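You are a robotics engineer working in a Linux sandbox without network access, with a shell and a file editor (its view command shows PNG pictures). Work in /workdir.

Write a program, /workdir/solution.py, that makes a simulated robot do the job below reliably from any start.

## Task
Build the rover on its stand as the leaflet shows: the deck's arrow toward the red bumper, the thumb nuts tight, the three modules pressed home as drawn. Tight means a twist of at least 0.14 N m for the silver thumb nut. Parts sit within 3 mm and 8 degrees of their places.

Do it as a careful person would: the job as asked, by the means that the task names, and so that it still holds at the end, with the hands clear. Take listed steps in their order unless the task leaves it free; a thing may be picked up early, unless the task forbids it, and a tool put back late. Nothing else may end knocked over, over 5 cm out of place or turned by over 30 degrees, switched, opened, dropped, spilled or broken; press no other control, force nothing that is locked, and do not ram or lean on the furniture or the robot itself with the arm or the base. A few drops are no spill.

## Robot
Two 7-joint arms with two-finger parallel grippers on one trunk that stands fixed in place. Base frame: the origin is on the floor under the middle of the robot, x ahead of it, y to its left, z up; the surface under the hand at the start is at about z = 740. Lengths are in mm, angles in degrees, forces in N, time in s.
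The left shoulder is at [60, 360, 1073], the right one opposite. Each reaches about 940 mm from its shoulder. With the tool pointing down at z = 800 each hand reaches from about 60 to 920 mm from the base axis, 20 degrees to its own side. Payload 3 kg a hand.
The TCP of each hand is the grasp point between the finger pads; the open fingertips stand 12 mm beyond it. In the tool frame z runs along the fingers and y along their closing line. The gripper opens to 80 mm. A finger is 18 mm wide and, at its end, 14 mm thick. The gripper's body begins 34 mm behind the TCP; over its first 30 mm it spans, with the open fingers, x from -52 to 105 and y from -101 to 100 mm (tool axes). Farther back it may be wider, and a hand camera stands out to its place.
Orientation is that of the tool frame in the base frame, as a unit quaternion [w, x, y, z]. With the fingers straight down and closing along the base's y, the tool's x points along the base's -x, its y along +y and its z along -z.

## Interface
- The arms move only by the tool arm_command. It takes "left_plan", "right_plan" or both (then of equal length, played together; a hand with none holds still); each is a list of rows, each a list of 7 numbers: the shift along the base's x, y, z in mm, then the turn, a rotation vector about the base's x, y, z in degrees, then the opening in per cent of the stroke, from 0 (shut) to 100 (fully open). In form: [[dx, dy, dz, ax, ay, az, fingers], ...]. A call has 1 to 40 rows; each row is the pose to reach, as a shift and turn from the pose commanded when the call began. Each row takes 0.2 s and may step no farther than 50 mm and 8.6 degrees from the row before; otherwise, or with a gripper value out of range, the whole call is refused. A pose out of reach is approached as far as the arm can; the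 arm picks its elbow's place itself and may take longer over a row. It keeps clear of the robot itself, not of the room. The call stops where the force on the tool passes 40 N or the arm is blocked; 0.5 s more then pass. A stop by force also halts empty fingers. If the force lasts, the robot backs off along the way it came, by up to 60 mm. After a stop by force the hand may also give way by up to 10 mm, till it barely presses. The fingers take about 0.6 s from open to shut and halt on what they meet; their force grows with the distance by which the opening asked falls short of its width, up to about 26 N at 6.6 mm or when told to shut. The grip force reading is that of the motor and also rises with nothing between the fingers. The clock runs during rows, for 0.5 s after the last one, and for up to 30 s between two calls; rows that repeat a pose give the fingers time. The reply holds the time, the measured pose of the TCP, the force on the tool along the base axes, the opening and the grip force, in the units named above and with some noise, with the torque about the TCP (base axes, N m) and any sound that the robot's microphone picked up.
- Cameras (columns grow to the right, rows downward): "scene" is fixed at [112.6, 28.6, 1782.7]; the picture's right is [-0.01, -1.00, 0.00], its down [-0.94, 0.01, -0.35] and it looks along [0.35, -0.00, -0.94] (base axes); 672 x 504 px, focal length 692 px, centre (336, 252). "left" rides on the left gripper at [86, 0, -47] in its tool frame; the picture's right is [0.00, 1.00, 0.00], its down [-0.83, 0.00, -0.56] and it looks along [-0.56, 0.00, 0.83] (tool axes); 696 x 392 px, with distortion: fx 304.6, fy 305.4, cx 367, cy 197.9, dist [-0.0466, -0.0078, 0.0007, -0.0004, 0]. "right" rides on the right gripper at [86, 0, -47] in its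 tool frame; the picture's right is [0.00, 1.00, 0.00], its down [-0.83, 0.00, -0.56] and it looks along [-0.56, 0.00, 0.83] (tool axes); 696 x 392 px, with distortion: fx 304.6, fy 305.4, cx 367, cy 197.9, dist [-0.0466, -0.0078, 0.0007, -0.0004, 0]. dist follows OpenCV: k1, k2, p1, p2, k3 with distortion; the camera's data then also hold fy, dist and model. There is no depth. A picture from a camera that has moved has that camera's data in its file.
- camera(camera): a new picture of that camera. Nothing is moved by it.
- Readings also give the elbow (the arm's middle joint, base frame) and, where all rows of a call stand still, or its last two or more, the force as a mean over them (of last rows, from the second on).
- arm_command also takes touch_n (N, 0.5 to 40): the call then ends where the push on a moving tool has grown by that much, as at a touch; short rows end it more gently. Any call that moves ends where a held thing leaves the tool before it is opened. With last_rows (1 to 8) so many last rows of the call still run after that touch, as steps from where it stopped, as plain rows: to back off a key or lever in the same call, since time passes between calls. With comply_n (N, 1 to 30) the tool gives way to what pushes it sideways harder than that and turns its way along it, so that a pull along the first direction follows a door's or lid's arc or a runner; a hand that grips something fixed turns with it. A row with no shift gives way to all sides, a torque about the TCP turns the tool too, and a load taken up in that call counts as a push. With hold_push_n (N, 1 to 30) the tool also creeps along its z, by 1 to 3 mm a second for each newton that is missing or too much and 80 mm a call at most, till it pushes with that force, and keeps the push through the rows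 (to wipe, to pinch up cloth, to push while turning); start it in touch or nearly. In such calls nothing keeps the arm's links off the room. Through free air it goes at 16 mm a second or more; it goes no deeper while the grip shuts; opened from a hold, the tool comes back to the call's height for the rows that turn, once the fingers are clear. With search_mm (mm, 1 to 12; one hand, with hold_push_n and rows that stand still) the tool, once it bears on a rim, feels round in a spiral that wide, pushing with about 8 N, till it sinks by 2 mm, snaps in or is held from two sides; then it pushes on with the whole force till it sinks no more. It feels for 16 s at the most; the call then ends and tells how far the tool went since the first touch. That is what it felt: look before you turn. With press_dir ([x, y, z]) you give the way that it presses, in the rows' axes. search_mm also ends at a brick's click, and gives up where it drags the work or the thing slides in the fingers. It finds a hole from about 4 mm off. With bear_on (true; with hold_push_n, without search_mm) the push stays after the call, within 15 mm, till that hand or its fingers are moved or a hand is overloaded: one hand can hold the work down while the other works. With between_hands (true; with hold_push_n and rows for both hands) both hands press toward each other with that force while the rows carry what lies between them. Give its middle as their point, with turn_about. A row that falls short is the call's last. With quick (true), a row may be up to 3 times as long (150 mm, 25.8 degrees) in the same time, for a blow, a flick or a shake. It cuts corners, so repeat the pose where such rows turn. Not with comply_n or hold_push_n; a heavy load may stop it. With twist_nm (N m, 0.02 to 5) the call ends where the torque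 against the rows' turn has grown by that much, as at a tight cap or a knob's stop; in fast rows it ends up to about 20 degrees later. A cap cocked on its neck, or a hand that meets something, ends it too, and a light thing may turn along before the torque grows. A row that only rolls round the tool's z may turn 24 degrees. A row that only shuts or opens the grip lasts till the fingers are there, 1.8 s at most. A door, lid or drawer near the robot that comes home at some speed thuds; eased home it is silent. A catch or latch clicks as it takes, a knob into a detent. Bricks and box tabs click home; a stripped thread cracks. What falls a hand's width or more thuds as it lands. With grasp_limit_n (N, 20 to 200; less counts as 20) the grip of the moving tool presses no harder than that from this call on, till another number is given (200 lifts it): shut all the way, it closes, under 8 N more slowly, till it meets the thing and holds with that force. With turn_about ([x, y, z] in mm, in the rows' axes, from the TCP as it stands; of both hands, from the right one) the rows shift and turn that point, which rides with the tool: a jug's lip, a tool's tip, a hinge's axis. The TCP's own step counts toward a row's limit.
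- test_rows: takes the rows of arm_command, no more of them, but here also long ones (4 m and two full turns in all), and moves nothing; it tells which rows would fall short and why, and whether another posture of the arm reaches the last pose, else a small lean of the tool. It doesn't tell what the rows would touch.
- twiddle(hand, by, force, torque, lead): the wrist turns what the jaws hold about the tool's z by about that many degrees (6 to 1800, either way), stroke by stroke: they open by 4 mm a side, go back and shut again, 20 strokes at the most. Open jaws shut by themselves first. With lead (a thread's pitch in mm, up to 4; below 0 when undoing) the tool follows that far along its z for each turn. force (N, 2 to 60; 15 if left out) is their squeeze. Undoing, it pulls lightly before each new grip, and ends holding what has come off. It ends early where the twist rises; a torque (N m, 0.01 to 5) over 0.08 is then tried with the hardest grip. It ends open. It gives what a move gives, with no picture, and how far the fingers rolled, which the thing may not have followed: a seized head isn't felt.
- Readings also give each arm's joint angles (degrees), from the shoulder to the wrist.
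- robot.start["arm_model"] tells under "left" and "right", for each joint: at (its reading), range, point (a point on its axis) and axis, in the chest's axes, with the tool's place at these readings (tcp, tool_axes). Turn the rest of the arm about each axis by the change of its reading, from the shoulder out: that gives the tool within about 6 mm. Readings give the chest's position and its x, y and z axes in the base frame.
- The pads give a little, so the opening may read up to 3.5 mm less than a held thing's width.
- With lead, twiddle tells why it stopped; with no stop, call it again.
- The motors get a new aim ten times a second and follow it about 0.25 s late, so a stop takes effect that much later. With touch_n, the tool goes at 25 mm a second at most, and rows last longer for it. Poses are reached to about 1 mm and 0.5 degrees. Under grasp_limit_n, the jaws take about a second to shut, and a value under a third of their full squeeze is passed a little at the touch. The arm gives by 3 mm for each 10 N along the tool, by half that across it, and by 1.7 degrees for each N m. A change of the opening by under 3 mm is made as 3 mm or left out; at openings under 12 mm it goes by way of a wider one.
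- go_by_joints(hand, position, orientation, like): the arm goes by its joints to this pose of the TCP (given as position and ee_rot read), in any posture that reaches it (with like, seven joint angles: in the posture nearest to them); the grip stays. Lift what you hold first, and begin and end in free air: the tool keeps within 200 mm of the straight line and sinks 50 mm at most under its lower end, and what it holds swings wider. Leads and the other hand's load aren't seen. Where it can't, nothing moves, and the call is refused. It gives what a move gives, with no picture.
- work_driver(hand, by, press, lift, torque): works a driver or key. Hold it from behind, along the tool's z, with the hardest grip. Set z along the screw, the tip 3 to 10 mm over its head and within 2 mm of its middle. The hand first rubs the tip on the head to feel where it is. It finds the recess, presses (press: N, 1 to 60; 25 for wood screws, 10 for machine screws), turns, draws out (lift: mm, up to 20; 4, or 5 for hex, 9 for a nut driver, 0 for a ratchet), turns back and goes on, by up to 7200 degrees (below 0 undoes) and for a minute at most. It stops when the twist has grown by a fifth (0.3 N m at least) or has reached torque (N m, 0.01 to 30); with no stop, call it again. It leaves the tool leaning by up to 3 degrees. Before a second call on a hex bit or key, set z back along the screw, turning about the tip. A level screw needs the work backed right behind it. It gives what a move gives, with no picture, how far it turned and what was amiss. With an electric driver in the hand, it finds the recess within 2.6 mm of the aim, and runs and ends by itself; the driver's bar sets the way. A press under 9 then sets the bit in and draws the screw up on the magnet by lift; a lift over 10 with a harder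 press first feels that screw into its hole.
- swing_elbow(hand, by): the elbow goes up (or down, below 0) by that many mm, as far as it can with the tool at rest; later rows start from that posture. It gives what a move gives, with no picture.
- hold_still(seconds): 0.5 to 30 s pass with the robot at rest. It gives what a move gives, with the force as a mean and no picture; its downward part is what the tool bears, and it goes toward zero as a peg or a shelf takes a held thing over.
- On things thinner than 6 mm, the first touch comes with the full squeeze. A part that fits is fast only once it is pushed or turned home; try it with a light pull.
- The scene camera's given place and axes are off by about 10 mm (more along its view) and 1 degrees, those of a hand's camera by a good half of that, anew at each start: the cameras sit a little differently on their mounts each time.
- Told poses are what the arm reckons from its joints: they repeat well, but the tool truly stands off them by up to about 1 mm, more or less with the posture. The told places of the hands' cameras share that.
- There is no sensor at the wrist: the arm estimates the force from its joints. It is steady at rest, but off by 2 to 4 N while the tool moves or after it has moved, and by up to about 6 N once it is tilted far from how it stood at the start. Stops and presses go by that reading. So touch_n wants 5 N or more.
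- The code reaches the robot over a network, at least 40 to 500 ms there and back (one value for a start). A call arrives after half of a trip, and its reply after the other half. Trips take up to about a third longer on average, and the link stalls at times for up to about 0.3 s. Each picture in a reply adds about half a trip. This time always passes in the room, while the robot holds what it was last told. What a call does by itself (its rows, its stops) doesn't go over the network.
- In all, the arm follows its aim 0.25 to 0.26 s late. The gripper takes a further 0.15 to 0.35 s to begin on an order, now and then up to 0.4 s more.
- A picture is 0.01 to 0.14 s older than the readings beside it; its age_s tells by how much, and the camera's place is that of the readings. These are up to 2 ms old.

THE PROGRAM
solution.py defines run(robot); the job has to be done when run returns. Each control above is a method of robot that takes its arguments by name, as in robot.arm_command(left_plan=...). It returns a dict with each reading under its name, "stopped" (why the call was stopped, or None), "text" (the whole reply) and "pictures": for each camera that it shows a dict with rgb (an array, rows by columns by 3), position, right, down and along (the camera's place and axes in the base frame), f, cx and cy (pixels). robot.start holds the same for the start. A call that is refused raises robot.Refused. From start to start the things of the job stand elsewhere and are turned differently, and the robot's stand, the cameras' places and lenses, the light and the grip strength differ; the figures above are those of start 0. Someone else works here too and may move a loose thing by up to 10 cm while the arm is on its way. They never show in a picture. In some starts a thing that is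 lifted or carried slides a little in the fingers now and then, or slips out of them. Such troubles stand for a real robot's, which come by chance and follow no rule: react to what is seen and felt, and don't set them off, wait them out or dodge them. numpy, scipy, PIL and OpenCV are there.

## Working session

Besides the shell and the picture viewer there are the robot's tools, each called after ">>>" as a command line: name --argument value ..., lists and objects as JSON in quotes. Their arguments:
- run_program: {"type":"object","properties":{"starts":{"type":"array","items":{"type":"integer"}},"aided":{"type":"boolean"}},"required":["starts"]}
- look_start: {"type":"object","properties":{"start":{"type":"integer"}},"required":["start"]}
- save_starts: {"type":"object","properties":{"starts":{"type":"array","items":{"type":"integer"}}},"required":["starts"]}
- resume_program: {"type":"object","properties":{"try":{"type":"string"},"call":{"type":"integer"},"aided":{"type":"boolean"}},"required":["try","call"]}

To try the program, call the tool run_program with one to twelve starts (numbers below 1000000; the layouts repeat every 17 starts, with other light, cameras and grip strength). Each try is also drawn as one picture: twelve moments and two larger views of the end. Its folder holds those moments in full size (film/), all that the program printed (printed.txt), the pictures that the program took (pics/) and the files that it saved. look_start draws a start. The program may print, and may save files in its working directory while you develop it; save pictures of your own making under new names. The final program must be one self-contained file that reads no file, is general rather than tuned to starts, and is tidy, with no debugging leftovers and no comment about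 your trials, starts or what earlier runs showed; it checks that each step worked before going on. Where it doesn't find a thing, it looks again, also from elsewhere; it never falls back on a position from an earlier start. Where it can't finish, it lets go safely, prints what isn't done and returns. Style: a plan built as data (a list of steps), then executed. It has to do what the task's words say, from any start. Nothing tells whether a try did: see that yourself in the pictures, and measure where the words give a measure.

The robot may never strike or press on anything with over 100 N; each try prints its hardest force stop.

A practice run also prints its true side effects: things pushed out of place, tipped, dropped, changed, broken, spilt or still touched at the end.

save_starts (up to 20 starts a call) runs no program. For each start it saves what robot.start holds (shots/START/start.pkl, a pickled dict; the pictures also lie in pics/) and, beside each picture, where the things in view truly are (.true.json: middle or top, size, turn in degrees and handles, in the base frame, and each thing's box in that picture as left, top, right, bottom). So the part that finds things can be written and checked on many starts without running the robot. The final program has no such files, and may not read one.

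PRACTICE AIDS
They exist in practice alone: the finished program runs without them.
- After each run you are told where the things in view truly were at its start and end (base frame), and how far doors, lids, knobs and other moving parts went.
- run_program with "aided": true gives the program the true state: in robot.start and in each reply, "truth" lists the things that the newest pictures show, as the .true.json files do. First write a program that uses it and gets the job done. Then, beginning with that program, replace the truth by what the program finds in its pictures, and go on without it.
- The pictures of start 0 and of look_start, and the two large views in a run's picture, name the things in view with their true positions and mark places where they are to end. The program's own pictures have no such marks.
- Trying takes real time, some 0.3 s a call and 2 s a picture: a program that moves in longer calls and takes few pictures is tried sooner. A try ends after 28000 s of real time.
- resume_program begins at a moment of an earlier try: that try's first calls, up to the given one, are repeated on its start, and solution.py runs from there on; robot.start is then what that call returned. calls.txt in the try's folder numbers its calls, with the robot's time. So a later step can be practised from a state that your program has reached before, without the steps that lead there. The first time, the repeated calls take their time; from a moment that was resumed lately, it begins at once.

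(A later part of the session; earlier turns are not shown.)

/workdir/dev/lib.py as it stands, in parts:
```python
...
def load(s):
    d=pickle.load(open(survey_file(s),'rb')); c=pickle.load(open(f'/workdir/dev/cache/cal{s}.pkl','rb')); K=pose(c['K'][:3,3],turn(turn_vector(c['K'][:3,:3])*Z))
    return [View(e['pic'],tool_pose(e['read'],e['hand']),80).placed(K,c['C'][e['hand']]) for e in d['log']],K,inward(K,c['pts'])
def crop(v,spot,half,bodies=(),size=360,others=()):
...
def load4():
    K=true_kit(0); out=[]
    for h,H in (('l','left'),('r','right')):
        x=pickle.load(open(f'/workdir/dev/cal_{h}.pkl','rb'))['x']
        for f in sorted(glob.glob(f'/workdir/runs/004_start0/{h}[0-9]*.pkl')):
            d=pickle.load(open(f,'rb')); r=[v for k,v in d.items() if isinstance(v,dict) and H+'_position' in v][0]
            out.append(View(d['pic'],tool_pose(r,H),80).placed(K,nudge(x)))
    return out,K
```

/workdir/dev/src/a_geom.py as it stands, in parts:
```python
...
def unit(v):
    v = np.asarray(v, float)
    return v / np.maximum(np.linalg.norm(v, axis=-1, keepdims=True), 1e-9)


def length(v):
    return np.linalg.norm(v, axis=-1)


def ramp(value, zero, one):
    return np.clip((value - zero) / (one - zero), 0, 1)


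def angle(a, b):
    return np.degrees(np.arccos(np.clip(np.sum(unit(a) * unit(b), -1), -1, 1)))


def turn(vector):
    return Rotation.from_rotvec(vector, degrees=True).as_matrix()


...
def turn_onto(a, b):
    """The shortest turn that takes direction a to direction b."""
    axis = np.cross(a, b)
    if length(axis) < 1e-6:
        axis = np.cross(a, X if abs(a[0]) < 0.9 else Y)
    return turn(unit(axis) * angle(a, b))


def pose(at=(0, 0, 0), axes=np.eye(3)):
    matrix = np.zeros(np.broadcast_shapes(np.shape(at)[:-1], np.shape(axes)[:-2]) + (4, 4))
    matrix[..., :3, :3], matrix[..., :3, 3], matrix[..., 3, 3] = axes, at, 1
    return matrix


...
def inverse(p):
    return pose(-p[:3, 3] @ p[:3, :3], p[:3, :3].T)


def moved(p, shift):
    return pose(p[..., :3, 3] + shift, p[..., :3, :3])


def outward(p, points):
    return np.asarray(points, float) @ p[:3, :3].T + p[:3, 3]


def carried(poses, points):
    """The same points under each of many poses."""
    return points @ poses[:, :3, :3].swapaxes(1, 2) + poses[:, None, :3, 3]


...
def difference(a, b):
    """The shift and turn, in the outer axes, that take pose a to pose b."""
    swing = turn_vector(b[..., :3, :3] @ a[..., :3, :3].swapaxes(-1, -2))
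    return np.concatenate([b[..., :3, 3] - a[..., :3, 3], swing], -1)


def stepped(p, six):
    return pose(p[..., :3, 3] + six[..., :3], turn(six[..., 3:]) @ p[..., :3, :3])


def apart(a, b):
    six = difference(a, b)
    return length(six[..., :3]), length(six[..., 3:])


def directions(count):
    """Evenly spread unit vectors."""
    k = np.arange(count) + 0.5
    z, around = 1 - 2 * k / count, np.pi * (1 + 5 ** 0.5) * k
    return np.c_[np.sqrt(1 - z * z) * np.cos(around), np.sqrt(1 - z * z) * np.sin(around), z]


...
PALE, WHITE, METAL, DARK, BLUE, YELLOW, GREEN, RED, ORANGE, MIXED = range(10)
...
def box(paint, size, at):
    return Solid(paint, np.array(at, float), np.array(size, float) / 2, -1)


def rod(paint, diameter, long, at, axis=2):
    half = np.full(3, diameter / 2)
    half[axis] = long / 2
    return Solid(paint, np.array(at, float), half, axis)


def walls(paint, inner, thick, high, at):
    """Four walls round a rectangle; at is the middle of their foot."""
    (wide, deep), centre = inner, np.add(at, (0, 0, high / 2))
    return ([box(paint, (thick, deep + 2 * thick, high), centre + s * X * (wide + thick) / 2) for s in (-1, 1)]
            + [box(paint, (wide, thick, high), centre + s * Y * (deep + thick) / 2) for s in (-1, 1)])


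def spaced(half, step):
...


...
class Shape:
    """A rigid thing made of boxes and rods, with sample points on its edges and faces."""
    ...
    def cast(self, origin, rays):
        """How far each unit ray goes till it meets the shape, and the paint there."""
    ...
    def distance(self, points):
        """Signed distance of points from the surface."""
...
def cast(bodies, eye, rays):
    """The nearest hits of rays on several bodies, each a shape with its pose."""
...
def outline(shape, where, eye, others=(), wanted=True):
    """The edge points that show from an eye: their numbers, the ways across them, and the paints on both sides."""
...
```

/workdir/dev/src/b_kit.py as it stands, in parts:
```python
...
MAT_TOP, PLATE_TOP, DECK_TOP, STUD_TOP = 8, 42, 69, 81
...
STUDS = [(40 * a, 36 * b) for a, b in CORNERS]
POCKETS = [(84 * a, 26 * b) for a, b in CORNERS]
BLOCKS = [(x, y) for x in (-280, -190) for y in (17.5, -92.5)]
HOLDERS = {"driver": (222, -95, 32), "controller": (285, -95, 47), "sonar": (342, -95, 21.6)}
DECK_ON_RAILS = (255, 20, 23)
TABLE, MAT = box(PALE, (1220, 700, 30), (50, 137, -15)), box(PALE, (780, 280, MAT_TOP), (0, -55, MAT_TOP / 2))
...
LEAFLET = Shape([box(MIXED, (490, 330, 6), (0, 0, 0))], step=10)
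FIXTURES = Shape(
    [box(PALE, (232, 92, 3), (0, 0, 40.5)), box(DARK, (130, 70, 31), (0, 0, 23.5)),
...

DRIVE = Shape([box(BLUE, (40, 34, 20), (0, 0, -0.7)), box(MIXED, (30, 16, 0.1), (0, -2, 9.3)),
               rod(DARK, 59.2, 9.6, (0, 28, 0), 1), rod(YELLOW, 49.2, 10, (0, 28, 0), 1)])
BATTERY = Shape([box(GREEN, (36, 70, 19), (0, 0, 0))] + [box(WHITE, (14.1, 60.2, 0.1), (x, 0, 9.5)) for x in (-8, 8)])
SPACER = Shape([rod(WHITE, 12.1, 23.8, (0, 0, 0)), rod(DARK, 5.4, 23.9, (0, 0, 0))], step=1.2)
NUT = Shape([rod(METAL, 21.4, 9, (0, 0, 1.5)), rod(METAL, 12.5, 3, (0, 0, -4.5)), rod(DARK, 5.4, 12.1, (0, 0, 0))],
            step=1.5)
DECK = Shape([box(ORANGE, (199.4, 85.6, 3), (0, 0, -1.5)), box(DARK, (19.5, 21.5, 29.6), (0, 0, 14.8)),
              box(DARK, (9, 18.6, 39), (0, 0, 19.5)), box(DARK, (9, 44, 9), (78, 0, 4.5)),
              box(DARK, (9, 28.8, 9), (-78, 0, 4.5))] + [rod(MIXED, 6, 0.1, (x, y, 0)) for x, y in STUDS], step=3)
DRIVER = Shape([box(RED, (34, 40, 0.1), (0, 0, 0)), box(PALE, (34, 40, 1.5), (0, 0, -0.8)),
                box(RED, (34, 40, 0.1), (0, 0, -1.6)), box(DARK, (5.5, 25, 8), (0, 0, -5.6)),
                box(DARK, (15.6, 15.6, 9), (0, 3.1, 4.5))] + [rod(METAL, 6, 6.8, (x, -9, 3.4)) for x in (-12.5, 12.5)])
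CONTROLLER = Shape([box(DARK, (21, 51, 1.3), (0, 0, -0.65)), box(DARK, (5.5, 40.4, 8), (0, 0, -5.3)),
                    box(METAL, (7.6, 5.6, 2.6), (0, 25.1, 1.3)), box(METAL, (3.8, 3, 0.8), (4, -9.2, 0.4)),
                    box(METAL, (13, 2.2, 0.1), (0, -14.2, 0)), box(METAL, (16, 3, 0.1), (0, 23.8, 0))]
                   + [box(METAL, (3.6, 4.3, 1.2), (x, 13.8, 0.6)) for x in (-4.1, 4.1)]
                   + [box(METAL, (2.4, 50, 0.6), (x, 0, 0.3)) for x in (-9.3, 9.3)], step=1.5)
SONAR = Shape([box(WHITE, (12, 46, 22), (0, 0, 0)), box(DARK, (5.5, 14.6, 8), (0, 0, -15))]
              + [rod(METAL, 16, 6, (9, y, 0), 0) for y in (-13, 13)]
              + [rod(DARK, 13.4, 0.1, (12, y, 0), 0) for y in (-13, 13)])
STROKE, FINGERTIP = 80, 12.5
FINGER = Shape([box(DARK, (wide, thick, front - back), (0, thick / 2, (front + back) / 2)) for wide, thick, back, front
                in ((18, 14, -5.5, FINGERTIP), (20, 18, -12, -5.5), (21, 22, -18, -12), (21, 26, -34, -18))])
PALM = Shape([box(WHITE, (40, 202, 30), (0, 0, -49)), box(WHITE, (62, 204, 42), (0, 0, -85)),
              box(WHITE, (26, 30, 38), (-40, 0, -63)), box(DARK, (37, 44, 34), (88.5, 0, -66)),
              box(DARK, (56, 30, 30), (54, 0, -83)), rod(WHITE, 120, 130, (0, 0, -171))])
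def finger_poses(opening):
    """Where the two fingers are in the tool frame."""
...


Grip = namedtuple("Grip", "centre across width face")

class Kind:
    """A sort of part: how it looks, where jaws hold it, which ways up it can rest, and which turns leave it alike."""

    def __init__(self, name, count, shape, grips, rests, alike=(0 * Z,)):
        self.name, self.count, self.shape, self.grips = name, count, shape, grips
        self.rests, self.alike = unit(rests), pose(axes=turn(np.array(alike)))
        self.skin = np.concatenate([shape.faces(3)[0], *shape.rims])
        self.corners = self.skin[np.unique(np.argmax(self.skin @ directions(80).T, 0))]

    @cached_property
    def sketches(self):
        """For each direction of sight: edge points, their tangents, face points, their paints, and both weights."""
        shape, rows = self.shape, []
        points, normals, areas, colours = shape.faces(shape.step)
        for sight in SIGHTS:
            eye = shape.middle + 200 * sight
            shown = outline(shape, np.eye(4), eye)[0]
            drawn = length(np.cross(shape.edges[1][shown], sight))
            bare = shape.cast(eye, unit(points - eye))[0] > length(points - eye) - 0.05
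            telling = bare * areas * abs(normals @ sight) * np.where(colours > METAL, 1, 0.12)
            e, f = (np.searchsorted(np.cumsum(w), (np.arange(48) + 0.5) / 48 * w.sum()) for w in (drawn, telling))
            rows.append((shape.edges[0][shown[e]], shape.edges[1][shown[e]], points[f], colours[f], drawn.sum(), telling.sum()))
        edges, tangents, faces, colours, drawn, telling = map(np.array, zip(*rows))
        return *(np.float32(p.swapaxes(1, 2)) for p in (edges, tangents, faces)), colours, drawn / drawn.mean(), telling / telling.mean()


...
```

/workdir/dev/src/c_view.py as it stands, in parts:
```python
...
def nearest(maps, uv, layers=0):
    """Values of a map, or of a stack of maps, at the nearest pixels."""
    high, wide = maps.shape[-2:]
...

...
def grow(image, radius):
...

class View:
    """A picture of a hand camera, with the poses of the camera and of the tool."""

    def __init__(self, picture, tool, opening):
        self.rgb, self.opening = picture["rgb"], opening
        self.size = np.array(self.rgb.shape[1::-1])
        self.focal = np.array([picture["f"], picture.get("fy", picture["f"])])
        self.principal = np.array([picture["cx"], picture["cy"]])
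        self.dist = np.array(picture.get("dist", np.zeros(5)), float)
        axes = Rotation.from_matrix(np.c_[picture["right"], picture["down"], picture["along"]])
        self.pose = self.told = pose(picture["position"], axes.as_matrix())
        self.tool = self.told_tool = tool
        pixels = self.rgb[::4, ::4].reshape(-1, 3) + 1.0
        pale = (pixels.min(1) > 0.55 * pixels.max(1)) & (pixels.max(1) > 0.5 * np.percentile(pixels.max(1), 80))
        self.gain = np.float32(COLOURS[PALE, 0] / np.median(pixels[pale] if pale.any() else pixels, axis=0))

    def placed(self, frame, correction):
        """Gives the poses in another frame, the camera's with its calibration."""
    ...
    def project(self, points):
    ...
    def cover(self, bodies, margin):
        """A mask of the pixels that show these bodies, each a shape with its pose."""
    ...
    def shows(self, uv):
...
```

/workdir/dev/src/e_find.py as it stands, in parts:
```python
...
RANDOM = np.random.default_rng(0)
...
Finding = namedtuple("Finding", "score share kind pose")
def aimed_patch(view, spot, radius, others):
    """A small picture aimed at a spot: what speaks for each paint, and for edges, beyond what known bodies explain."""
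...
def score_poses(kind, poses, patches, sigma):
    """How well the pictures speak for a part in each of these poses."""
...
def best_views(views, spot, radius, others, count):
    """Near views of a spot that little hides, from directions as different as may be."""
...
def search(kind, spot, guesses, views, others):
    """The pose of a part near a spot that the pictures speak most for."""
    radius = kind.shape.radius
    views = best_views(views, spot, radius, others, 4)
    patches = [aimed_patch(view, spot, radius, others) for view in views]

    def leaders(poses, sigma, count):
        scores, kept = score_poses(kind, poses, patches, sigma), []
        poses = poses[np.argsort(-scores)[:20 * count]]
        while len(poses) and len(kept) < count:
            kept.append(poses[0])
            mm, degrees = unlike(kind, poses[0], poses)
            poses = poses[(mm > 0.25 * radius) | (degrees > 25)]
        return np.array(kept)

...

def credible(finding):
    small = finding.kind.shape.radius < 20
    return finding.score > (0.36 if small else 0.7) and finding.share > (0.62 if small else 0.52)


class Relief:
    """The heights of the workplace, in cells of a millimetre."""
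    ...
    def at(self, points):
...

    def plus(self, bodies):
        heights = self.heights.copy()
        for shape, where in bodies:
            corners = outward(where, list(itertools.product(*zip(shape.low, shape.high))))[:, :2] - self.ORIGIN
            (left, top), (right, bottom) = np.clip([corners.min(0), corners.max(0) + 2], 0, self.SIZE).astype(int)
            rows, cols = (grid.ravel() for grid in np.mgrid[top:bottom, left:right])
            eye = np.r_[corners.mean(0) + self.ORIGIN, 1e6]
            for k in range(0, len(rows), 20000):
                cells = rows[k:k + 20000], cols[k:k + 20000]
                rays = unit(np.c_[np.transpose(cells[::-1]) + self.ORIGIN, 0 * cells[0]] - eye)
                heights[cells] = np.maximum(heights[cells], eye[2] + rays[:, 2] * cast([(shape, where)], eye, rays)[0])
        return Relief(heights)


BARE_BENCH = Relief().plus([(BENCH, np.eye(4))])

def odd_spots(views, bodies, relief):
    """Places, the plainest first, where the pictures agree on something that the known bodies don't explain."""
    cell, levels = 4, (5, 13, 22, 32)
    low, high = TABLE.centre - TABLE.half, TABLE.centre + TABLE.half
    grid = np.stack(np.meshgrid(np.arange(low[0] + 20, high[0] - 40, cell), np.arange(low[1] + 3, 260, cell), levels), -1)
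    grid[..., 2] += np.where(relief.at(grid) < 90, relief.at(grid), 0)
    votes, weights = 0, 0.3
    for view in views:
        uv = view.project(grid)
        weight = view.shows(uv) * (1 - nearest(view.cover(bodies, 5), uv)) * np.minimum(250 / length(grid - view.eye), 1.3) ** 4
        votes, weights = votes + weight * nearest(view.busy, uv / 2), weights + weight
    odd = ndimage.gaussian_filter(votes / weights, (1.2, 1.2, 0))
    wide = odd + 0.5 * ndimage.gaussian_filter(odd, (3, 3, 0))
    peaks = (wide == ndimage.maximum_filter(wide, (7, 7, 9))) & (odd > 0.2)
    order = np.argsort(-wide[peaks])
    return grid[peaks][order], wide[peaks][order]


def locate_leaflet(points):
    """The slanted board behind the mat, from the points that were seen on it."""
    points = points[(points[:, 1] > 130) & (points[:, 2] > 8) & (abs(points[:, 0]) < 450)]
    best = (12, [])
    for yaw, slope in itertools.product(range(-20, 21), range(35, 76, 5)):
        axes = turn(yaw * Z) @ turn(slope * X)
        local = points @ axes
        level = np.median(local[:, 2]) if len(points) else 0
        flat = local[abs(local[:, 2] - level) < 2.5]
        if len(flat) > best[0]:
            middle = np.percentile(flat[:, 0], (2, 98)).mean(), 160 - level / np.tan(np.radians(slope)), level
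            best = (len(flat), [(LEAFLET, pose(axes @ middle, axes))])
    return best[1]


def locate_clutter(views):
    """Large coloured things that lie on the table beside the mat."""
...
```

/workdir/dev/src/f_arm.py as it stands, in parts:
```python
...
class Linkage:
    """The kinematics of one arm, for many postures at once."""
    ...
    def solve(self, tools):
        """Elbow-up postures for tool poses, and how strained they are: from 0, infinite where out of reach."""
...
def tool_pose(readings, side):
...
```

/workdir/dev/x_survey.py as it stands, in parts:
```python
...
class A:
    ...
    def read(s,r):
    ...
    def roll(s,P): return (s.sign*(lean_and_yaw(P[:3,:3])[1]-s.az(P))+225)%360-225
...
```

```bash
cd /workdir
cd dev && python - <<'E'
s=open('src/b_kit.py').read()
a=s.index('FIXTURES = Shape('); b=s.index('DRIVE = Shape')
s=s[:a]+'''CHASSIS = Shape(
    [box(PALE, (232, 92, 3), (0, 0, 40.5)), box(RED, (10, 79, 9), (120, 0, PLATE_TOP))]
    + [wall for x, y in POCKETS for wall in walls(DARK, (41.1, 35.1), 2, 6.2, (x, y, PLATE_TOP))]
    + walls(DARK, (37.1, 71.1), 2, 6.2, (0, 0, PLATE_TOP))
    + [rod(METAL, 4.5, 38, (x, y, PLATE_TOP + 19)) for x, y in STUDS], step=3)
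BOARD = Shape(
    [box(DARK, (130, 70, 31), (0, 0, 23.5)), box(YELLOW, (85, 14, 0.1), (328, -183, MAT_TOP))]
    + [box(DARK, (35.8, 29.8, 22), (x, y, MAT_TOP + 11)) for x, y in BLOCKS]
    + [rod(DARK, 4.2, 6, (10 + 45 * k, -100, MAT_TOP + 3)) for k in range(4)]
    + [wall for x, y, long in HOLDERS for wall in walls(DARK, (6.2, long - 6), 3, 10, (x, y, MAT_TOP))], step=3)
FIXTURES = Shape(CHASSIS.solids + BOARD.solids, step=3)

'''+s[b:]
s=s.replace('''HOLDERS = {"driver": (222, -95, 32), "controller": (285, -95, 47), "sonar": (342, -95, 21.6)}''','''HOLDERS = [(222, -95, 32), (285, -95, 47), (342, -95, 21.6)]''')
a=s.index('Grip = namedtuple')
s=s[:a]+'''# Two opposite faces that the jaws can hold: their middle, the size of the box that they bound, the axis
# across them, and how much less this grip is liked than the best one.
Grip = namedtuple("Grip", "centre size axis cost", defaults=[0])
Grasps = namedtuple("Grasps", "tools widths costs")


class Kind:
    """A sort of part: how it looks, where jaws hold it, which ways up it can rest, and which turns leave it alike."""

    def __init__(self, name, count, shape, grips, rests, alike=(0 * Z,)):
        self.name, self.count, self.shape, self.grips = name, count, shape, grips
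        self.rests, self.alike = unit(rests), pose(axes=turn(np.array(alike)))
        self.skin = np.concatenate(shape.rims)
        self.corners = self.skin[np.unique(np.argmax(self.skin @ directions(80).T, 0))]

    @cached_property
    def sketches(self):
        """For each direction of sight: edge points, their tangents, face points, their paints, and both weights."""
        shape, rows = self.shape, []
        points, normals, areas, colours = shape.faces(shape.step)
        for sight in SIGHTS:
            eye = shape.middle + 200 * sight
            shown = outline(shape, np.eye(4), eye)[0]
            drawn = length(np.cross(shape.edges[1][shown], sight))
            bare = shape.cast(eye, unit(points - eye))[0] > length(points - eye) - 0.05
            telling = bare * areas * abs(normals @ sight) * np.where(colours > METAL, 1, 0.12)
            e, f = (np.searchsorted(np.cumsum(w), (np.arange(48) + 0.5) / 48 * w.sum()) for w in (drawn, telling))
            rows.append((shape.edges[0][shown[e]].T, shape.edges[1][shown[e]].T, points[f].T, colours[f],
                         drawn.sum(), telling.sum()))
        edges, tangents, faces, colours, drawn, telling = map(np.array, zip(*rows))
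        return *map(np.float32, (edges, tangents, faces)), colours, drawn / drawn.mean(), telling / telling.mean()

    @cached_property
    def grasps(self):
        """Tool poses in the part's frame at which the pads hold it well and nothing else of the hand meets it."""
        found = []
        for grip in self.grips:
            across, half = np.eye(3)[grip.axis], np.array(grip.size) / 2 * (np.arange(3) != grip.axis)
            face = np.array(list(itertools.product(*(h * spaced(h, 1.5) for h in half))))
            width, step = grip.size[grip.axis], np.clip(half.max() / 4, 2, 4)
            shifts = step * np.array([(a, 0, b) for a in range(-5, 6) for b in range(-7, 2)])
            for way, degrees in itertools.product((across, -across), np.arange(0, 360, 7.5)):
                along = turn(degrees * across) @ np.roll(across, 1)
                axes = np.c_[np.cross(way, along), way, along]
                pads = face @ axes - shifts[:, None]
                depth = np.minimum(9 - abs(pads[..., 0]), np.minimum(FINGERTIP - 1 - pads[..., 2], pads[..., 2] + 7))
                hold = np.minimum(ramp(depth, 0, 3).sum(1) / np.sum(length(face) < 7.5), 1)
                kept, hold = shifts[hold > 0.4], hold[hold > 0.4]
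                skin = (self.skin[::2] - grip.centre) @ axes - kept[:, None]
                beside = np.maximum(abs(skin[..., 0]) - 10, skin[..., 2] - FINGERTIP)
                room = np.minimum(np.where(abs(skin[..., 1]) > width / 2 + 0.3, beside, 9), skin[..., 2] + 33).min(1)
                lever = (self.shape.middle - grip.centre) @ axes - kept - 4 * Z
                costs = grip.cost + 2.5 * (1 - hold) ** 2 + 0.03 * abs(lever[:, 0]) + 0.01 * abs(lever[:, 2])
                found.append((pose(grip.centre + kept @ axes.T, axes)[room > 2], np.full(np.sum(room > 2), width),
                              (costs + ramp(room, 5, 1))[room > 2]))
        return Grasps(*(np.concatenate(column) for column in zip(*found)))


SIGHTS = directions(160)
ROUND = [a * Z for a in range(0, 360, 15)]
KINDS = {kind.name: kind for kind in [
    Kind("deck", 1, DECK, [Grip((0, 0, 18), (19.5, 21.5, 22), 1), Grip((0, 0, 18), (19.5, 21.5, 22), 0, 0.3)], [Z]),
    Kind("wheel drive", 4, DRIVE,
         [Grip((0, 0, -0.7), (40, 34, 20), 0), Grip((0, 0, -0.7), (40, 34, 20), 2, 0.3)]
         + [Grip((x, 28, z), (14, 10, 14), 1, 1.0) for x, _, z in turn(np.outer(range(0, 360, 45), Y)) @ (21 * X)]
         + [Grip((0, 28, 0), (59.2, 10, 0), 0, 1.5), Grip((0, 28, 0), (0, 10, 59.2), 2, 1.5)],
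         [(0, 0.44, 0.9), (0.97, 0.24, 0), (-0.97, 0.24, 0), Y, -Y, (0, 0.42, -0.91)]),
    Kind("battery", 1, BATTERY, [Grip((0, 0, 0), (36, 70, 19), 0), Grip((0, 0, 0), (36, 70, 19), 2, 0.3),
                                 Grip((0, 0, 0), (36, 70, 19), 1, 1)], [Z, X, -X, Y, -Y, -Z], [0 * Z, 180 * Z]),
    Kind("motor driver", 1, DRIVER, [Grip((0, 0, -0.8), (34, 40, 0), 0), Grip((0, 0, -0.8), (34, 40, 0), 1, 0.1),
                                     Grip((0, 3.1, 4.5), (15.6, 15.6, 9), 1, 0.6)],
         [Z, (0.5, 0, 0.87), (-0.5, 0, 0.87), -Z]),
    Kind("controller", 1, CONTROLLER, [Grip((0, 0, -0.6), (21, 51, 0), 0), Grip((0, 1.2, 0), (8, 53.4, 0), 1, 1.5)],
         [Z, (1, 0, 1), (-1, 0, 1), -Z]),
    Kind("range sensor", 1, SONAR, [Grip((0, 0, 0), (12, 46, 22), 1), Grip((3, 0, 0), (18, 16, 10), 0, 1)],
         [X, Y, -Y, -X, Z, -Z]),
    Kind("thumb nut", 4, NUT, [Grip((0, 0, 1.5), (0, 21.4, 9), 1), Grip((0, 0, 0), (9, 9, 12), 2, 0.5)], [Z, X, -Z], ROUND),
    Kind("spacer", 4, SPACER, [Grip((0, 0, 0), (0, 12, 24), 1), Grip((0, 0, 0), (8, 8, 24), 2, 0.5)], [Z, X],
         ROUND + [turn(half / 2) @ (180 * X) for half in ROUND]),
]}
'''
open('src/b_kit.py','w').write(s)

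s=open('src/e_find.py').read()
a=s.index('def odd_spots'); b=s.index('def locate_leaflet')
s=s[:a]+'''def odd_spots(views, bodies, centre, radius):
    """Places, the plainest first, where the pictures agree on something that the known bodies don't explain."""
    low, high = TABLE.centre - TABLE.half + (30, 3, 0), TABLE.centre + TABLE.half - (40, 230, 0)
    low, high = np.maximum(low, centre - radius), np.minimum(high, centre + radius)
    if (high - low)[:2].min() < 10:
        return []
    grid = np.stack(np.meshgrid(np.arange(low[0], high[0], 4), np.arange(low[1], high[1], 4), (5, 13, 22, 32)), -1)
    ground = BARE_BENCH.plus(bodies).at(grid)
    grid[..., 2] += np.where(ndimage.minimum_filter(ground, (7, 7, 1)) > 20, np.minimum(ground, 80), BARE_BENCH.at(grid))
    votes, weights = 0, 0.3
    for view in views:
        uv = view.project(grid)
        weight = view.shows(uv) * (1 - nearest(view.cover(bodies, 5), uv)) * np.minimum(250 / length(grid - view.eye), 1.1) ** 4
        votes, weights = votes + weight * nearest(view.busy, uv / 2), weights + weight
    odd = ndimage.gaussian_filter(votes / weights, (1.2, 1.2, 0))
    odd += 0.5 * ndimage.gaussian_filter(odd, (3, 3, 0))
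    peaks = (odd == ndimage.maximum_filter(odd, (7, 7, 9))) & (odd > 0.3)
    order = np.argsort(-odd[peaks])
    return list(zip(grid[peaks][order], odd[peaks][order]))


'''+s[b:]
s=s.replace('''def credible(finding):''','''def confirm(kind, where, views, others, doubt=(3, 6)):
    """The finding that comes of fitting a part where it is thought to be; None where no picture shows the place."""
    spot, radius = outward(where, kind.shape.middle), kind.shape.radius
    views = best_views(views, spot, min(radius, 30), others, 4)
    if not views:
        return None
    where, share = fit(kind.shape, where, views, others, doubt, (5, 2.5, 1.5))
    patches = [aimed_patch(view, spot, radius, others) for view in views]
    return Finding(score_poses(kind, where[None], patches, 0.6)[0], share, kind, where)


def credible(finding):''').replace('''    views = best_views(views, spot, radius, others, 4)
    patches = [aimed_patch(view, spot, radius, others) for view in views]

''','''    views = best_views(views, spot, min(radius, 40), others, 4)
    patches = [aimed_patch(view, spot, radius, others) for view in views]

''').replace('''    def plus(self, bodies):''','''    @cached_property
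    def wider(self):
        """The relief with everything in it widened, by each of several margins."""
        reliefs, heights, reached = {}, self.heights, 0
        for margin in (1, 2, 4, 6, 10, 15, 22):
            heights, reached = grow(heights, margin - reached), margin
            reliefs[margin] = Relief(heights)
        return reliefs

    def plus(self, bodies):''')
open('src/e_find.py','w').write(s)

s=open('src/c_view.py').read()
s=s.replace('''    def __init__(self, picture, tool, opening):''','''    def __init__(self, picture, mount, opening):''').replace('''        axes = Rotation.from_matrix(np.c_[picture["right"], picture["down"], picture["along"]])
        self.pose = self.told = pose(picture["position"], axes.as_matrix())
        self.tool = self.told_tool = tool
''','''        self.pose = self.told = camera_pose(picture)
        self.tool = self.told_tool = self.told @ inverse(mount)
''').replace('''class View:''','''def camera_pose(picture):
    axes = Rotation.from_matrix(np.c_[picture["right"], picture["down"], picture["along"]])
    return pose(picture["position"], axes.as_matrix())


class View:''')
open('src/c_view.py','w').write(s)
s=open('lib.py').read()
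s=s.replace("View(e['pic'],tool_pose(e['read'],e['hand']),80)","View(e['pic'],inverse(tool_pose(e['read'],e['hand']))@camera_pose(e['pic']),80)").replace("View(d['pic'],tool_pose(r,H),80)","View(d['pic'],inverse(tool_pose(r,H))@camera_pose(d['pic']),80)")
open('lib.py','w').write(s)
E
cat >> src/f_arm.py <<'E'


def tool_axes(yaw, lean=0):
    """Fingers down; the camera looks toward yaw, and more steeply as lean grows."""
    return turn(yaw * Z) @ turn((180 + lean) * Y)


def backed_off(tools, far):
    return tools @ pose(-far * Z)


class Setback(Exception):
    """Something didn't go as planned, and has to be tried anew."""


class Arm:
    """One arm with its hand and camera. Its poses are in the frame that it has been given."""

    def __init__(self, robot, side):
        self.robot, self.side, self.outside = robot, side, 1 if side == "left" else -1
        self.linkage = Linkage(robot.start, side)
        self.reply, self.commanded, self.jaws = robot.start, tool_pose(robot.start, side), STROKE
        self.mount = inverse(self.commanded) @ camera_pose(robot.start["pictures"][side])
        self.frame, self.correction = np.eye(4), np.eye(4)

    def reading(self, name):
        return np.array(self.reply[f"{self.side}_{name}"], float)

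    @property
    def tool(self):
        return inverse(self.frame) @ tool_pose(self.reply, self.side)

    @property
    def aim(self):
        return inverse(self.frame) @ self.commanded

    def strain(self, tools):
        """How awkward these tool poses are for this arm; infinite where it can't take them."""
        tools = self.frame @ tools
        crossing = np.maximum(-self.outside * tools[:, 1, 3], -self.outside * backed_off(tools, 150)[:, 1, 3])
        return self.linkage.solve(tools)[1] + np.where(crossing < 280, ramp(crossing, 0, 280) ** 2, np.inf)

    def play(self, poses, jaws=None, **guards):
        """Takes the tool through poses, with one opening or one for each; tells whether it went all the way."""
        openings = np.broadcast_to(np.clip(self.jaws if jaws is None else jaws, 0, STROKE), len(poses))
        for first in range(0, len(poses), 40):
            part = self.frame @ np.array(poses[first:first + 40])
            rows = np.c_[difference(self.commanded, part), 100 * openings[first:first + 40] / STROKE]
            self.reply = self.robot.arm_command(**{f"{self.side}_plan": rows.tolist()}, **guards)
            self.commanded, self.jaws = part[-1], rows[-1, 6] * STROKE / 100
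            if self.reply["stopped"] or "out of reach" in self.reply["text"]:
                self.commanded = tool_pose(self.reply, self.side)
                return False
        return True

    def slide(self, goal, step=35, **guards):
        """Goes straight to a pose, so many mm a row, and slower at the end."""
        six = difference(self.aim, goal)
        count = int(np.ceil(max(length(six[:3]) / step, length(six[3:]) / 7, 1)))
        shares = np.r_[np.arange(1, count), count - 0.3, count] / count
        return self.play(stepped(self.aim, shares[:, None] * six), **guards)

    def set_jaws(self, opening):
        self.play([self.aim] * 3, opening)
        return self.reading("opening")

    def posture(self, goal):
        joints, strain = self.linkage.solve((self.frame @ goal)[None])
        return np.clip(joints[0], self.linkage.low + 2, self.linkage.high - 2)

    def swing(self, goal):
        """Goes to a pose by the joints, and ends with the elbow up."""
        target = self.frame @ goal
        x, y, z, w = Rotation.from_matrix(target[:3, :3]).as_quat().tolist()
        self.reply = self.robot.go_by_joints(hand=self.side, position=target[:3, 3].tolist(), orientation=[w, x, y, z],
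                                             like=self.posture(goal).tolist())
        arrived = not self.reply["stopped"] and max(apart(self.tool, goal)) < 4
        self.commanded = target if arrived else tool_pose(self.reply, self.side)
        return arrived

    def settle(self, goal):
        """Creeps to a pose till the tool is measured there; the aim then differs by what the joints stick."""
        self.slide(goal, 6)
        for _ in range(4):
            miss = difference(self.tool, goal)
            if length(miss[:2]) < 0.3:
                break
            self.play([stepped(self.aim, 0.8 * miss)])

    def viewpoint(self, spot, far, axes):
        """The tool pose, with these axes, from which the camera looks at a spot."""
        camera = self.mount @ self.correction
        return pose(spot - axes @ outward(camera, (0, -0.1 * far, far)), axes)

    def look(self):
        self.reply = self.robot.hold_still(seconds=0.5)
        picture = self.robot.camera(camera=self.side)["pictures"][self.side]
        return View(picture, self.mount, self.reading("opening")).placed(self.frame, self.correction)
E
cat > src/g_plan.py <<'E'


# ---------------------------------------------------------------- planning grasps

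Reach = namedtuple("Reach", "cost tool gap")
Transfer = namedtuple("Transfer", "cost arm width pick put")


def shell(shape, step):
    """Points all over a shape, its corners among them."""
    points = []
    for solid in shape.solids:
        ticks = [np.linspace(-1, 1, int(np.ceil(2 * half / step)) + 1) for half in solid.half]
        cube = np.array([p for p in itertools.product(*ticks) if max(map(abs, p[:2])) == 1 or p[2] == 1])
        if solid.axis == 2:
            cube = cube[(cube[:, 2] == 1) | (np.arange(len(cube)) % 5 == 0)]
            cube[:, :2] /= np.maximum(length(cube[:, :2]), 1)[:, None]
        points.append(solid.centre + cube * solid.half)
    points = np.concatenate(points)
    return points[shape.distance(points + 0.1 * Z) > -0.05]


FINGER_SHELL, PALM_SHELL = shell(FINGER, 6), shell(PALM, 13)


def finger_points(tools, openings):
    openings = np.broadcast_to(openings, len(tools))[:, None]
    return np.concatenate([carried(tools @ finger, FINGER_SHELL) for finger in finger_poses(openings)], 1)


def headroom(relief, points):
    return (points[..., 2] - relief.at(points)).min(-1)


def crowding(relief, tools, openings):
    """How tight these poses are for the hand: 0 with room all round, infinite where it would touch."""
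    costs = np.zeros(len(tools))
    palm = carried(tools, PALM_SHELL)
    costs[headroom(relief.wider[6], palm) < 3] = np.inf
    free = np.flatnonzero(costs == 0)
    fingers = finger_points(tools[free], np.broadcast_to(openings, len(tools))[free])
    low = headroom(relief.wider[1], fingers)
    costs[free] = (np.where(low > 1.2, 0.4 * ramp(low, 3, 1.2), np.inf) + 0.5 * ramp(headroom(relief.wider[10], palm[free]), 10, 2)
                   + 1.2 * (headroom(relief.wider[2], fingers) < 1) + 0.5 * (headroom(relief.wider[4], fingers) < 1))
    return np.where(palm[..., 0].max(1) < TABLE.centre[0] + TABLE.half[0] - 40, costs, np.inf)


def slant(downward):
    """The cost of a tool that doesn't point straight down, from the downward part of its axis."""
    return np.where(downward > 0.34, (np.degrees(np.arccos(np.clip(downward, -1, 1))) / 45) ** 2, np.inf)


def best_reaches(relief, arms, tools, widths, costs):
    """For each arm and each row of alternative tool poses: the best of them, and how far the jaws can open there."""
    rows, cols = np.nonzero(np.isfinite(costs))
    flat, gaps = tools[rows, cols], np.array([7, 4.5, 2.5])
    tight = np.array([extra + crowding(relief, flat, np.minimum(widths[rows] + 2 * gap, STROKE))
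                      for gap, extra in zip(gaps, (0, 0.15, 0.6))])
    gap, total = np.zeros(costs.shape), np.full(costs.shape, np.inf)
    gap[rows, cols], total[rows, cols] = gaps[tight.argmin(0)], costs[rows, cols] + tight.min(0)
    for back in (12, 28, 50):
        live = np.isfinite(total)
        total[live] += 0.3 * crowding(relief, backed_off(tools[live], back), (widths[:, None] + 2 * gap)[live])
    live, reaches = np.isfinite(total), []
    for arm in arms:
        mine = total.copy()
        if live.any():
            mine[live] += np.maximum(arm.strain(tools[live]), arm.strain(moved(backed_off(tools[live], 50), 60 * Z)))
        best = np.arange(len(tools)), mine.argmin(1)
        reaches.append(Reach(mine[best], tools[best], gap[best]))
    return reaches


def best_transfer(kind, start, goals, relief, arms, enough=12.0):
    """The best way for one hand to take a part from a pose to one of the goals, which are listed by preference."""
    grasps = kind.grasps
    starts, ends = start @ kind.alike, (np.array(goals)[:, None] @ kind.alike[:len(ROUND)]).reshape(-1, 4, 4)
    picks, puts = (slant(-grasps.tools[:, :3, 2] @ poses[:, 2, :3].T) for poses in (starts, ends))
    picks = picks + 3 * (grasps.tools[:, :3, 1] @ starts[:, 2, :3].T) ** 2 * (len(kind.alike) > 2)
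    puts = 1.3 * puts + np.repeat(0.25 * np.arange(len(goals)), len(ends) // len(goals))
    bounds, best = grasps.costs + picks.min(1) + puts.min(1), None
    order, batch = np.argsort(bounds), max(12, 300 // len(ends))
    for number in range(10):
        chosen, order = order[:batch * (1 + number):1 + number], order[batch * (1 + number):]
        if not len(chosen) or bounds[chosen[0]] > (best.cost - 0.15 if best else enough):
            break
        tools, widths = grasps.tools[chosen, None], grasps.widths[chosen]
        taking = best_reaches(relief, arms, starts @ tools, widths, picks[chosen])
        hopeless = np.where(np.isfinite(np.min([reach.cost for reach in taking], 0)), 0, np.inf)
        leaving = best_reaches(relief, arms, ends @ tools, widths, puts[chosen] + hopeless[:, None])
        for arm, pick, put in zip(arms, taking, leaving):
            costs = grasps.costs[chosen] + pick.cost + put.cost + 0.15 * arms.index(arm)
            k = costs.argmin()
            if costs[k] < (best.cost if best else enough):
                best = Transfer(costs[k], arm, widths[k], *(Reach(*(column[k] for column in r)) for r in (pick, put)))
    return best


def lowered(kind, where, relief):
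    """A part's pose once it has come straight down onto what is under it."""
    return moved(where, -headroom(relief, outward(where, kind.skin)) * Z)


def free_places(kind, relief):
    """Level places, clear of the rover and of other things, where a part can be set down."""
    around = np.array([r * turn(a) @ X for r in np.linspace(0, 1, 5) for a in ROUND])
    mat = [(x, y, MAT_TOP) for x in range(-340, 341, 20) for y in (-155, -135, -115, -45) if y < -100 or abs(x) > 190]
    tops = [(x, y, MAT_TOP + 22) for x, y in BLOCKS if kind.shape.radius < 35]
    places = np.array(mat + 4 * tops, float)
    return places[relief.wider[10].at(places[:, None] + (kind.shape.radius + 8) * around).max(1) < places[:, 2] + 1]


def best_stopover(kind, start, goals, relief, arms, later=None):
    """The best way to set a part down so that a new grasp takes it to its goal, or at least nearer to upright."""
    places, options = free_places(kind, relief), []
    for rest in kind.rests if len(places) else []:
        for trial in range(14):
            tilt = turn(RANDOM.choice([0, 14]) * turn(RANDOM.choice(range(0, 360, 90)) * Z) @ X) if trial > 3 else np.eye(3)
            axes = turn(RANDOM.choice(range(0, 360, 15)) * Z) @ tilt @ turn_onto(rest, Z)
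            stop = lowered(kind, pose(RANDOM.choice(places) - axes @ kind.shape.middle, axes), relief)
            first = best_transfer(kind, start, [stop], relief, arms)
            if first:
                second = best_transfer(kind, stop, goals, later or relief, arms)
                onward = second.cost if second else 12 + angle(rest, Z) / 15
                options.append((first.cost + onward + angle(tilt[2], Z) / 20, first))
            if sum(cost < 12 for cost, _ in options) >= 3:
                break
        if any(cost < 12 for cost, _ in options):
            break
    return min(options, key=lambda option: option[0], default=(0, None))[1]


def way_out(kind, where, tool, width, relief):
    """The least shift that brings a grasped part out from under whatever hangs over it."""
    shifts = np.array([3 * Z] + [3 * Z + far * turn(a) @ X for far in (3, 6, 10, 15, 22, 30) for a in ROUND])
    points = carried(moved(where, shifts), kind.skin)
    covered = np.mean(points[..., 2] < relief.wider[1].at(points), 1)
    blocked = np.isinf(crowding(relief, moved(tool, shifts), width))
    return shifts[np.argmin(np.maximum(covered, 0.01) + 0.002 * length(shifts) + blocked)]
E
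cat > t_plan.py <<'E'
from lib import *
class Rb: pass
GOALS={'wheel drive':[[pose((x,y,52.7),turn((y<0)*180*Z))] for x,y in POCKETS],'battery':[[pose((0,0,51.5))]],'spacer':[[pose((x,y,54+h)) for h in (1,7,14,22)] for x,y in STUDS],'deck':[[pose((0,0,69))]],
'thumb nut':[[pose((x,y,79))] for x,y in STUDS],'controller':[[pose((78,0,79.3))]],'motor driver':[[pose((-78,0,79.6))]],'range sensor':[[pose((0,0,119))]]}
for s in eval(sys.argv[1]):
    vs,K,pts=load(s); rb=Rb(); rb.start=pickle.load(open(f'../shots/{s}/start.pkl','rb')); arms=[Arm(rb,h) for h in ('left','right')]
    for a in arms: a.frame=K
    R0=BARE_BENCH.plus([(FIXTURES,np.eye(4))]+locate_leaflet(pts)+locate_clutter(vs)); del vs
    th=[[n,p,0] for n,p in pickle.load(open(f'cache/found{s}.pkl','rb'))]+[['deck',pose(DECK_ON_RAILS),0]]; out=[]; t0=time.time()
    for n,gs in GOALS.items():
        for g in gs:
            c=sorted([t for t in th if t[0]==n and not t[2]],key=lambda t:length(t[1][:2,3]))
            if not c: continue
            for t in c:
                R=R0.plus([(KINDS[u[0]].shape,u[1]) for u in th if u is not t]); tr=best_transfer(KINDS[n],t[1],g,R,arms); tag=''
                if tr: break
            if not tr: tt=time.time(); tr=best_stopover(KINDS[n],t[1],g,R,arms); tag=f'STOP{time.time()-tt:.0f}s'
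            if tag or tr.cost>3 or len(sys.argv)>2: out.append(f"{n[:3]}({t[1][0,3]:.0f},{t[1][1,3]:.0f},t{angle(t[1][:3,2],Z):.0f}){tag} "+(f"{tr.arm.side[0]} c{tr.cost:.1f} w{tr.width:.0f} {angle(tr.pick.tool[:3,2],-Z):.0f}/{angle(tr.put.tool[:3,2],-Z):.0f}" if tr else 'NONE'))
            t[1]=g[0]; t[2]=1
    print(s,f'{time.time()-t0:.0f}s','; '.join(out),flush=True)
print({n:len(k.grasps.costs) for n,k in KINDS.items()})
E
(python t_plan.py "range(0,17,2)" & python t_plan.py "range(1,17,2)"; wait) 2>&1 | sort -n
```

```text
0 17s thu(-177,-206,t89)STOP6s l c0.6 w21 7/0; thu(38,-58,t3)STOP4s NONE; con(111,-75,t4)STOP1s l c4.3 w53 19/23; ran(272,114,t92)STOP1s NONE
{'deck': 1634, 'wheel drive': 14144, 'battery': 14656, 'motor driver': 5824, 'controller': 8806, 'range sensor': 9664, 'thumb nut': 10696, 'spacer': 9104}
{'deck': 1634, 'wheel drive': 14144, 'battery': 14656, 'motor driver': 5824, 'controller': 8806, 'range sensor': 9664, 'thumb nut': 10696, 'spacer': 9104}
1 12s whe(-367,-162,t26) l c3.8 w10 34/23; thu(-1,-201,t52) r c4.8 w21 37/15; ran(408,-132,t100)STOP4s r c2.4 w46 26/15
2 18s thu(-106,-207,t90) r c7.3 w21 37/52; thu(172,-202,t50)STOP6s l c3.7 w21 11/30; thu(10,77,t3)STOP4s NONE; mot(401,-47,t0)STOP1s r c5.4 w40 8/7; ran(422,-131,t93)STOP2s NONE
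3 25s whe(-168,-35,t89)STOP0s NONE; spa(53,97,t88)STOP3s NONE; thu(342,-208,t90)STOP7s r c1.9 w21 8/7; thu(27,-65,t2)STOP4s NONE; mot(117,82,t1)STOP2s r c3.4 w34 8/31; ran(301,104,t117)STOP5s r c2.1 w46 19/8
4 31s whe(-178,-142,t26) l c3.0 w10 33/23; whe(-257,-176,t26) l c7.2 w10 56/52; bat(-46,-99,t1)STOP5s r c6.5 w70 53/23; spa(110,98,t92)STOP3s NONE; thu(-25,-201,t51) r c3.1 w21 29/22; thu(185,-202,t46)STOP6s l c1.6 w21 11/24; thu(101,-206,t90)STOP8s l c0.1 w21 1/0; ran(430,-54,t92)STOP2s r c1.1 w46 2/0
5 19s thu(-219,-207,t89)STOP8s l c0.2 w21 1/0; con(121,121,t5)STOP2s NONE; ran(415,-105,t93)STOP4s r c0.9 w46 3/0
6 20s thu(-161,-202,t45)STOP6s NONE; thu(-3,93,t20)STOP3s NONE; con(60,97,t47)STOP2s r c5.3 w53 24/23; ran(405,-115,t97)STOP3s r c2.7 w46 2/8
7 15s whe(-165,105,t37) l c3.4 w59 22/15; spa(90,70,t0)STOP4s NONE; thu(25,57,t1)STOP4s NONE; con(281,-61,t45) r c4.2 w53 30/15; ran(430,-88,t93)STOP2s r c1.8 w46 3/14
8 11s whe(-236,-149,t26) r c3.2 w59 4/22; whe(-171,-29,t89)STOP0s NONE; ran(407,-13,t96)STOP3s r c2.4 w46 6/14
9 21s thu(73,-201,t53) l c4.0 w21 23/30; thu(344,-202,t53)STOP7s r c3.3 w21 37/1; thu(16,62,t1)STOP4s NONE; ran(368,-96,t91)STOP3s r c1.1 w46 1/0
10 14s whe(-181,126,t89)STOP0s NONE; thu(2,-207,t88)STOP8s l c1.0 w21 18/1
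11 6s ran(219,-58,t90) l c5.7 w46 23/68
12 27s spa(304,97,t90)STOP4s NONE; spa(63,119,t1)STOP4s r c1.8 w12 7/12; spa(31,99,t91)STOP3s NONE; thu(-195,-205,t91)STOP7s r c1.0 w21 8/0; con(156,-72,t1) r c3.5 w53 14/15; ran(349,-120,t89)STOP3s r c1.6 w46 8/7
13 17s thu(-7,-64,t1)STOP4s NONE; ran(237,-68,t89)STOP3s r c1.6 w46 1/14
14 19s whe(-317,-44,t26) l c3.2 w59 11/15; thu(8,81,t1)STOP5s NONE; thu(24,-59,t2)STOP5s NONE; ran(207,104,t101)STOP2s l c4.6 w46 19/30
15 13s thu(4,91,t49)STOP4s NONE; con(260,-99,t6) r c3.1 w21 3/8; ran(404,-89,t102)STOP3s r c3.0 w46 27/15
16 24s thu(351,-201,t53)STOP9s r c1.5 w21 22/15; thu(15,-63,t2)STOP5s NONE; con(217,91,t2) r c3.4 w53 2/0; ran(302,-67,t102)STOP4s r c1.5 w46 5/21
```

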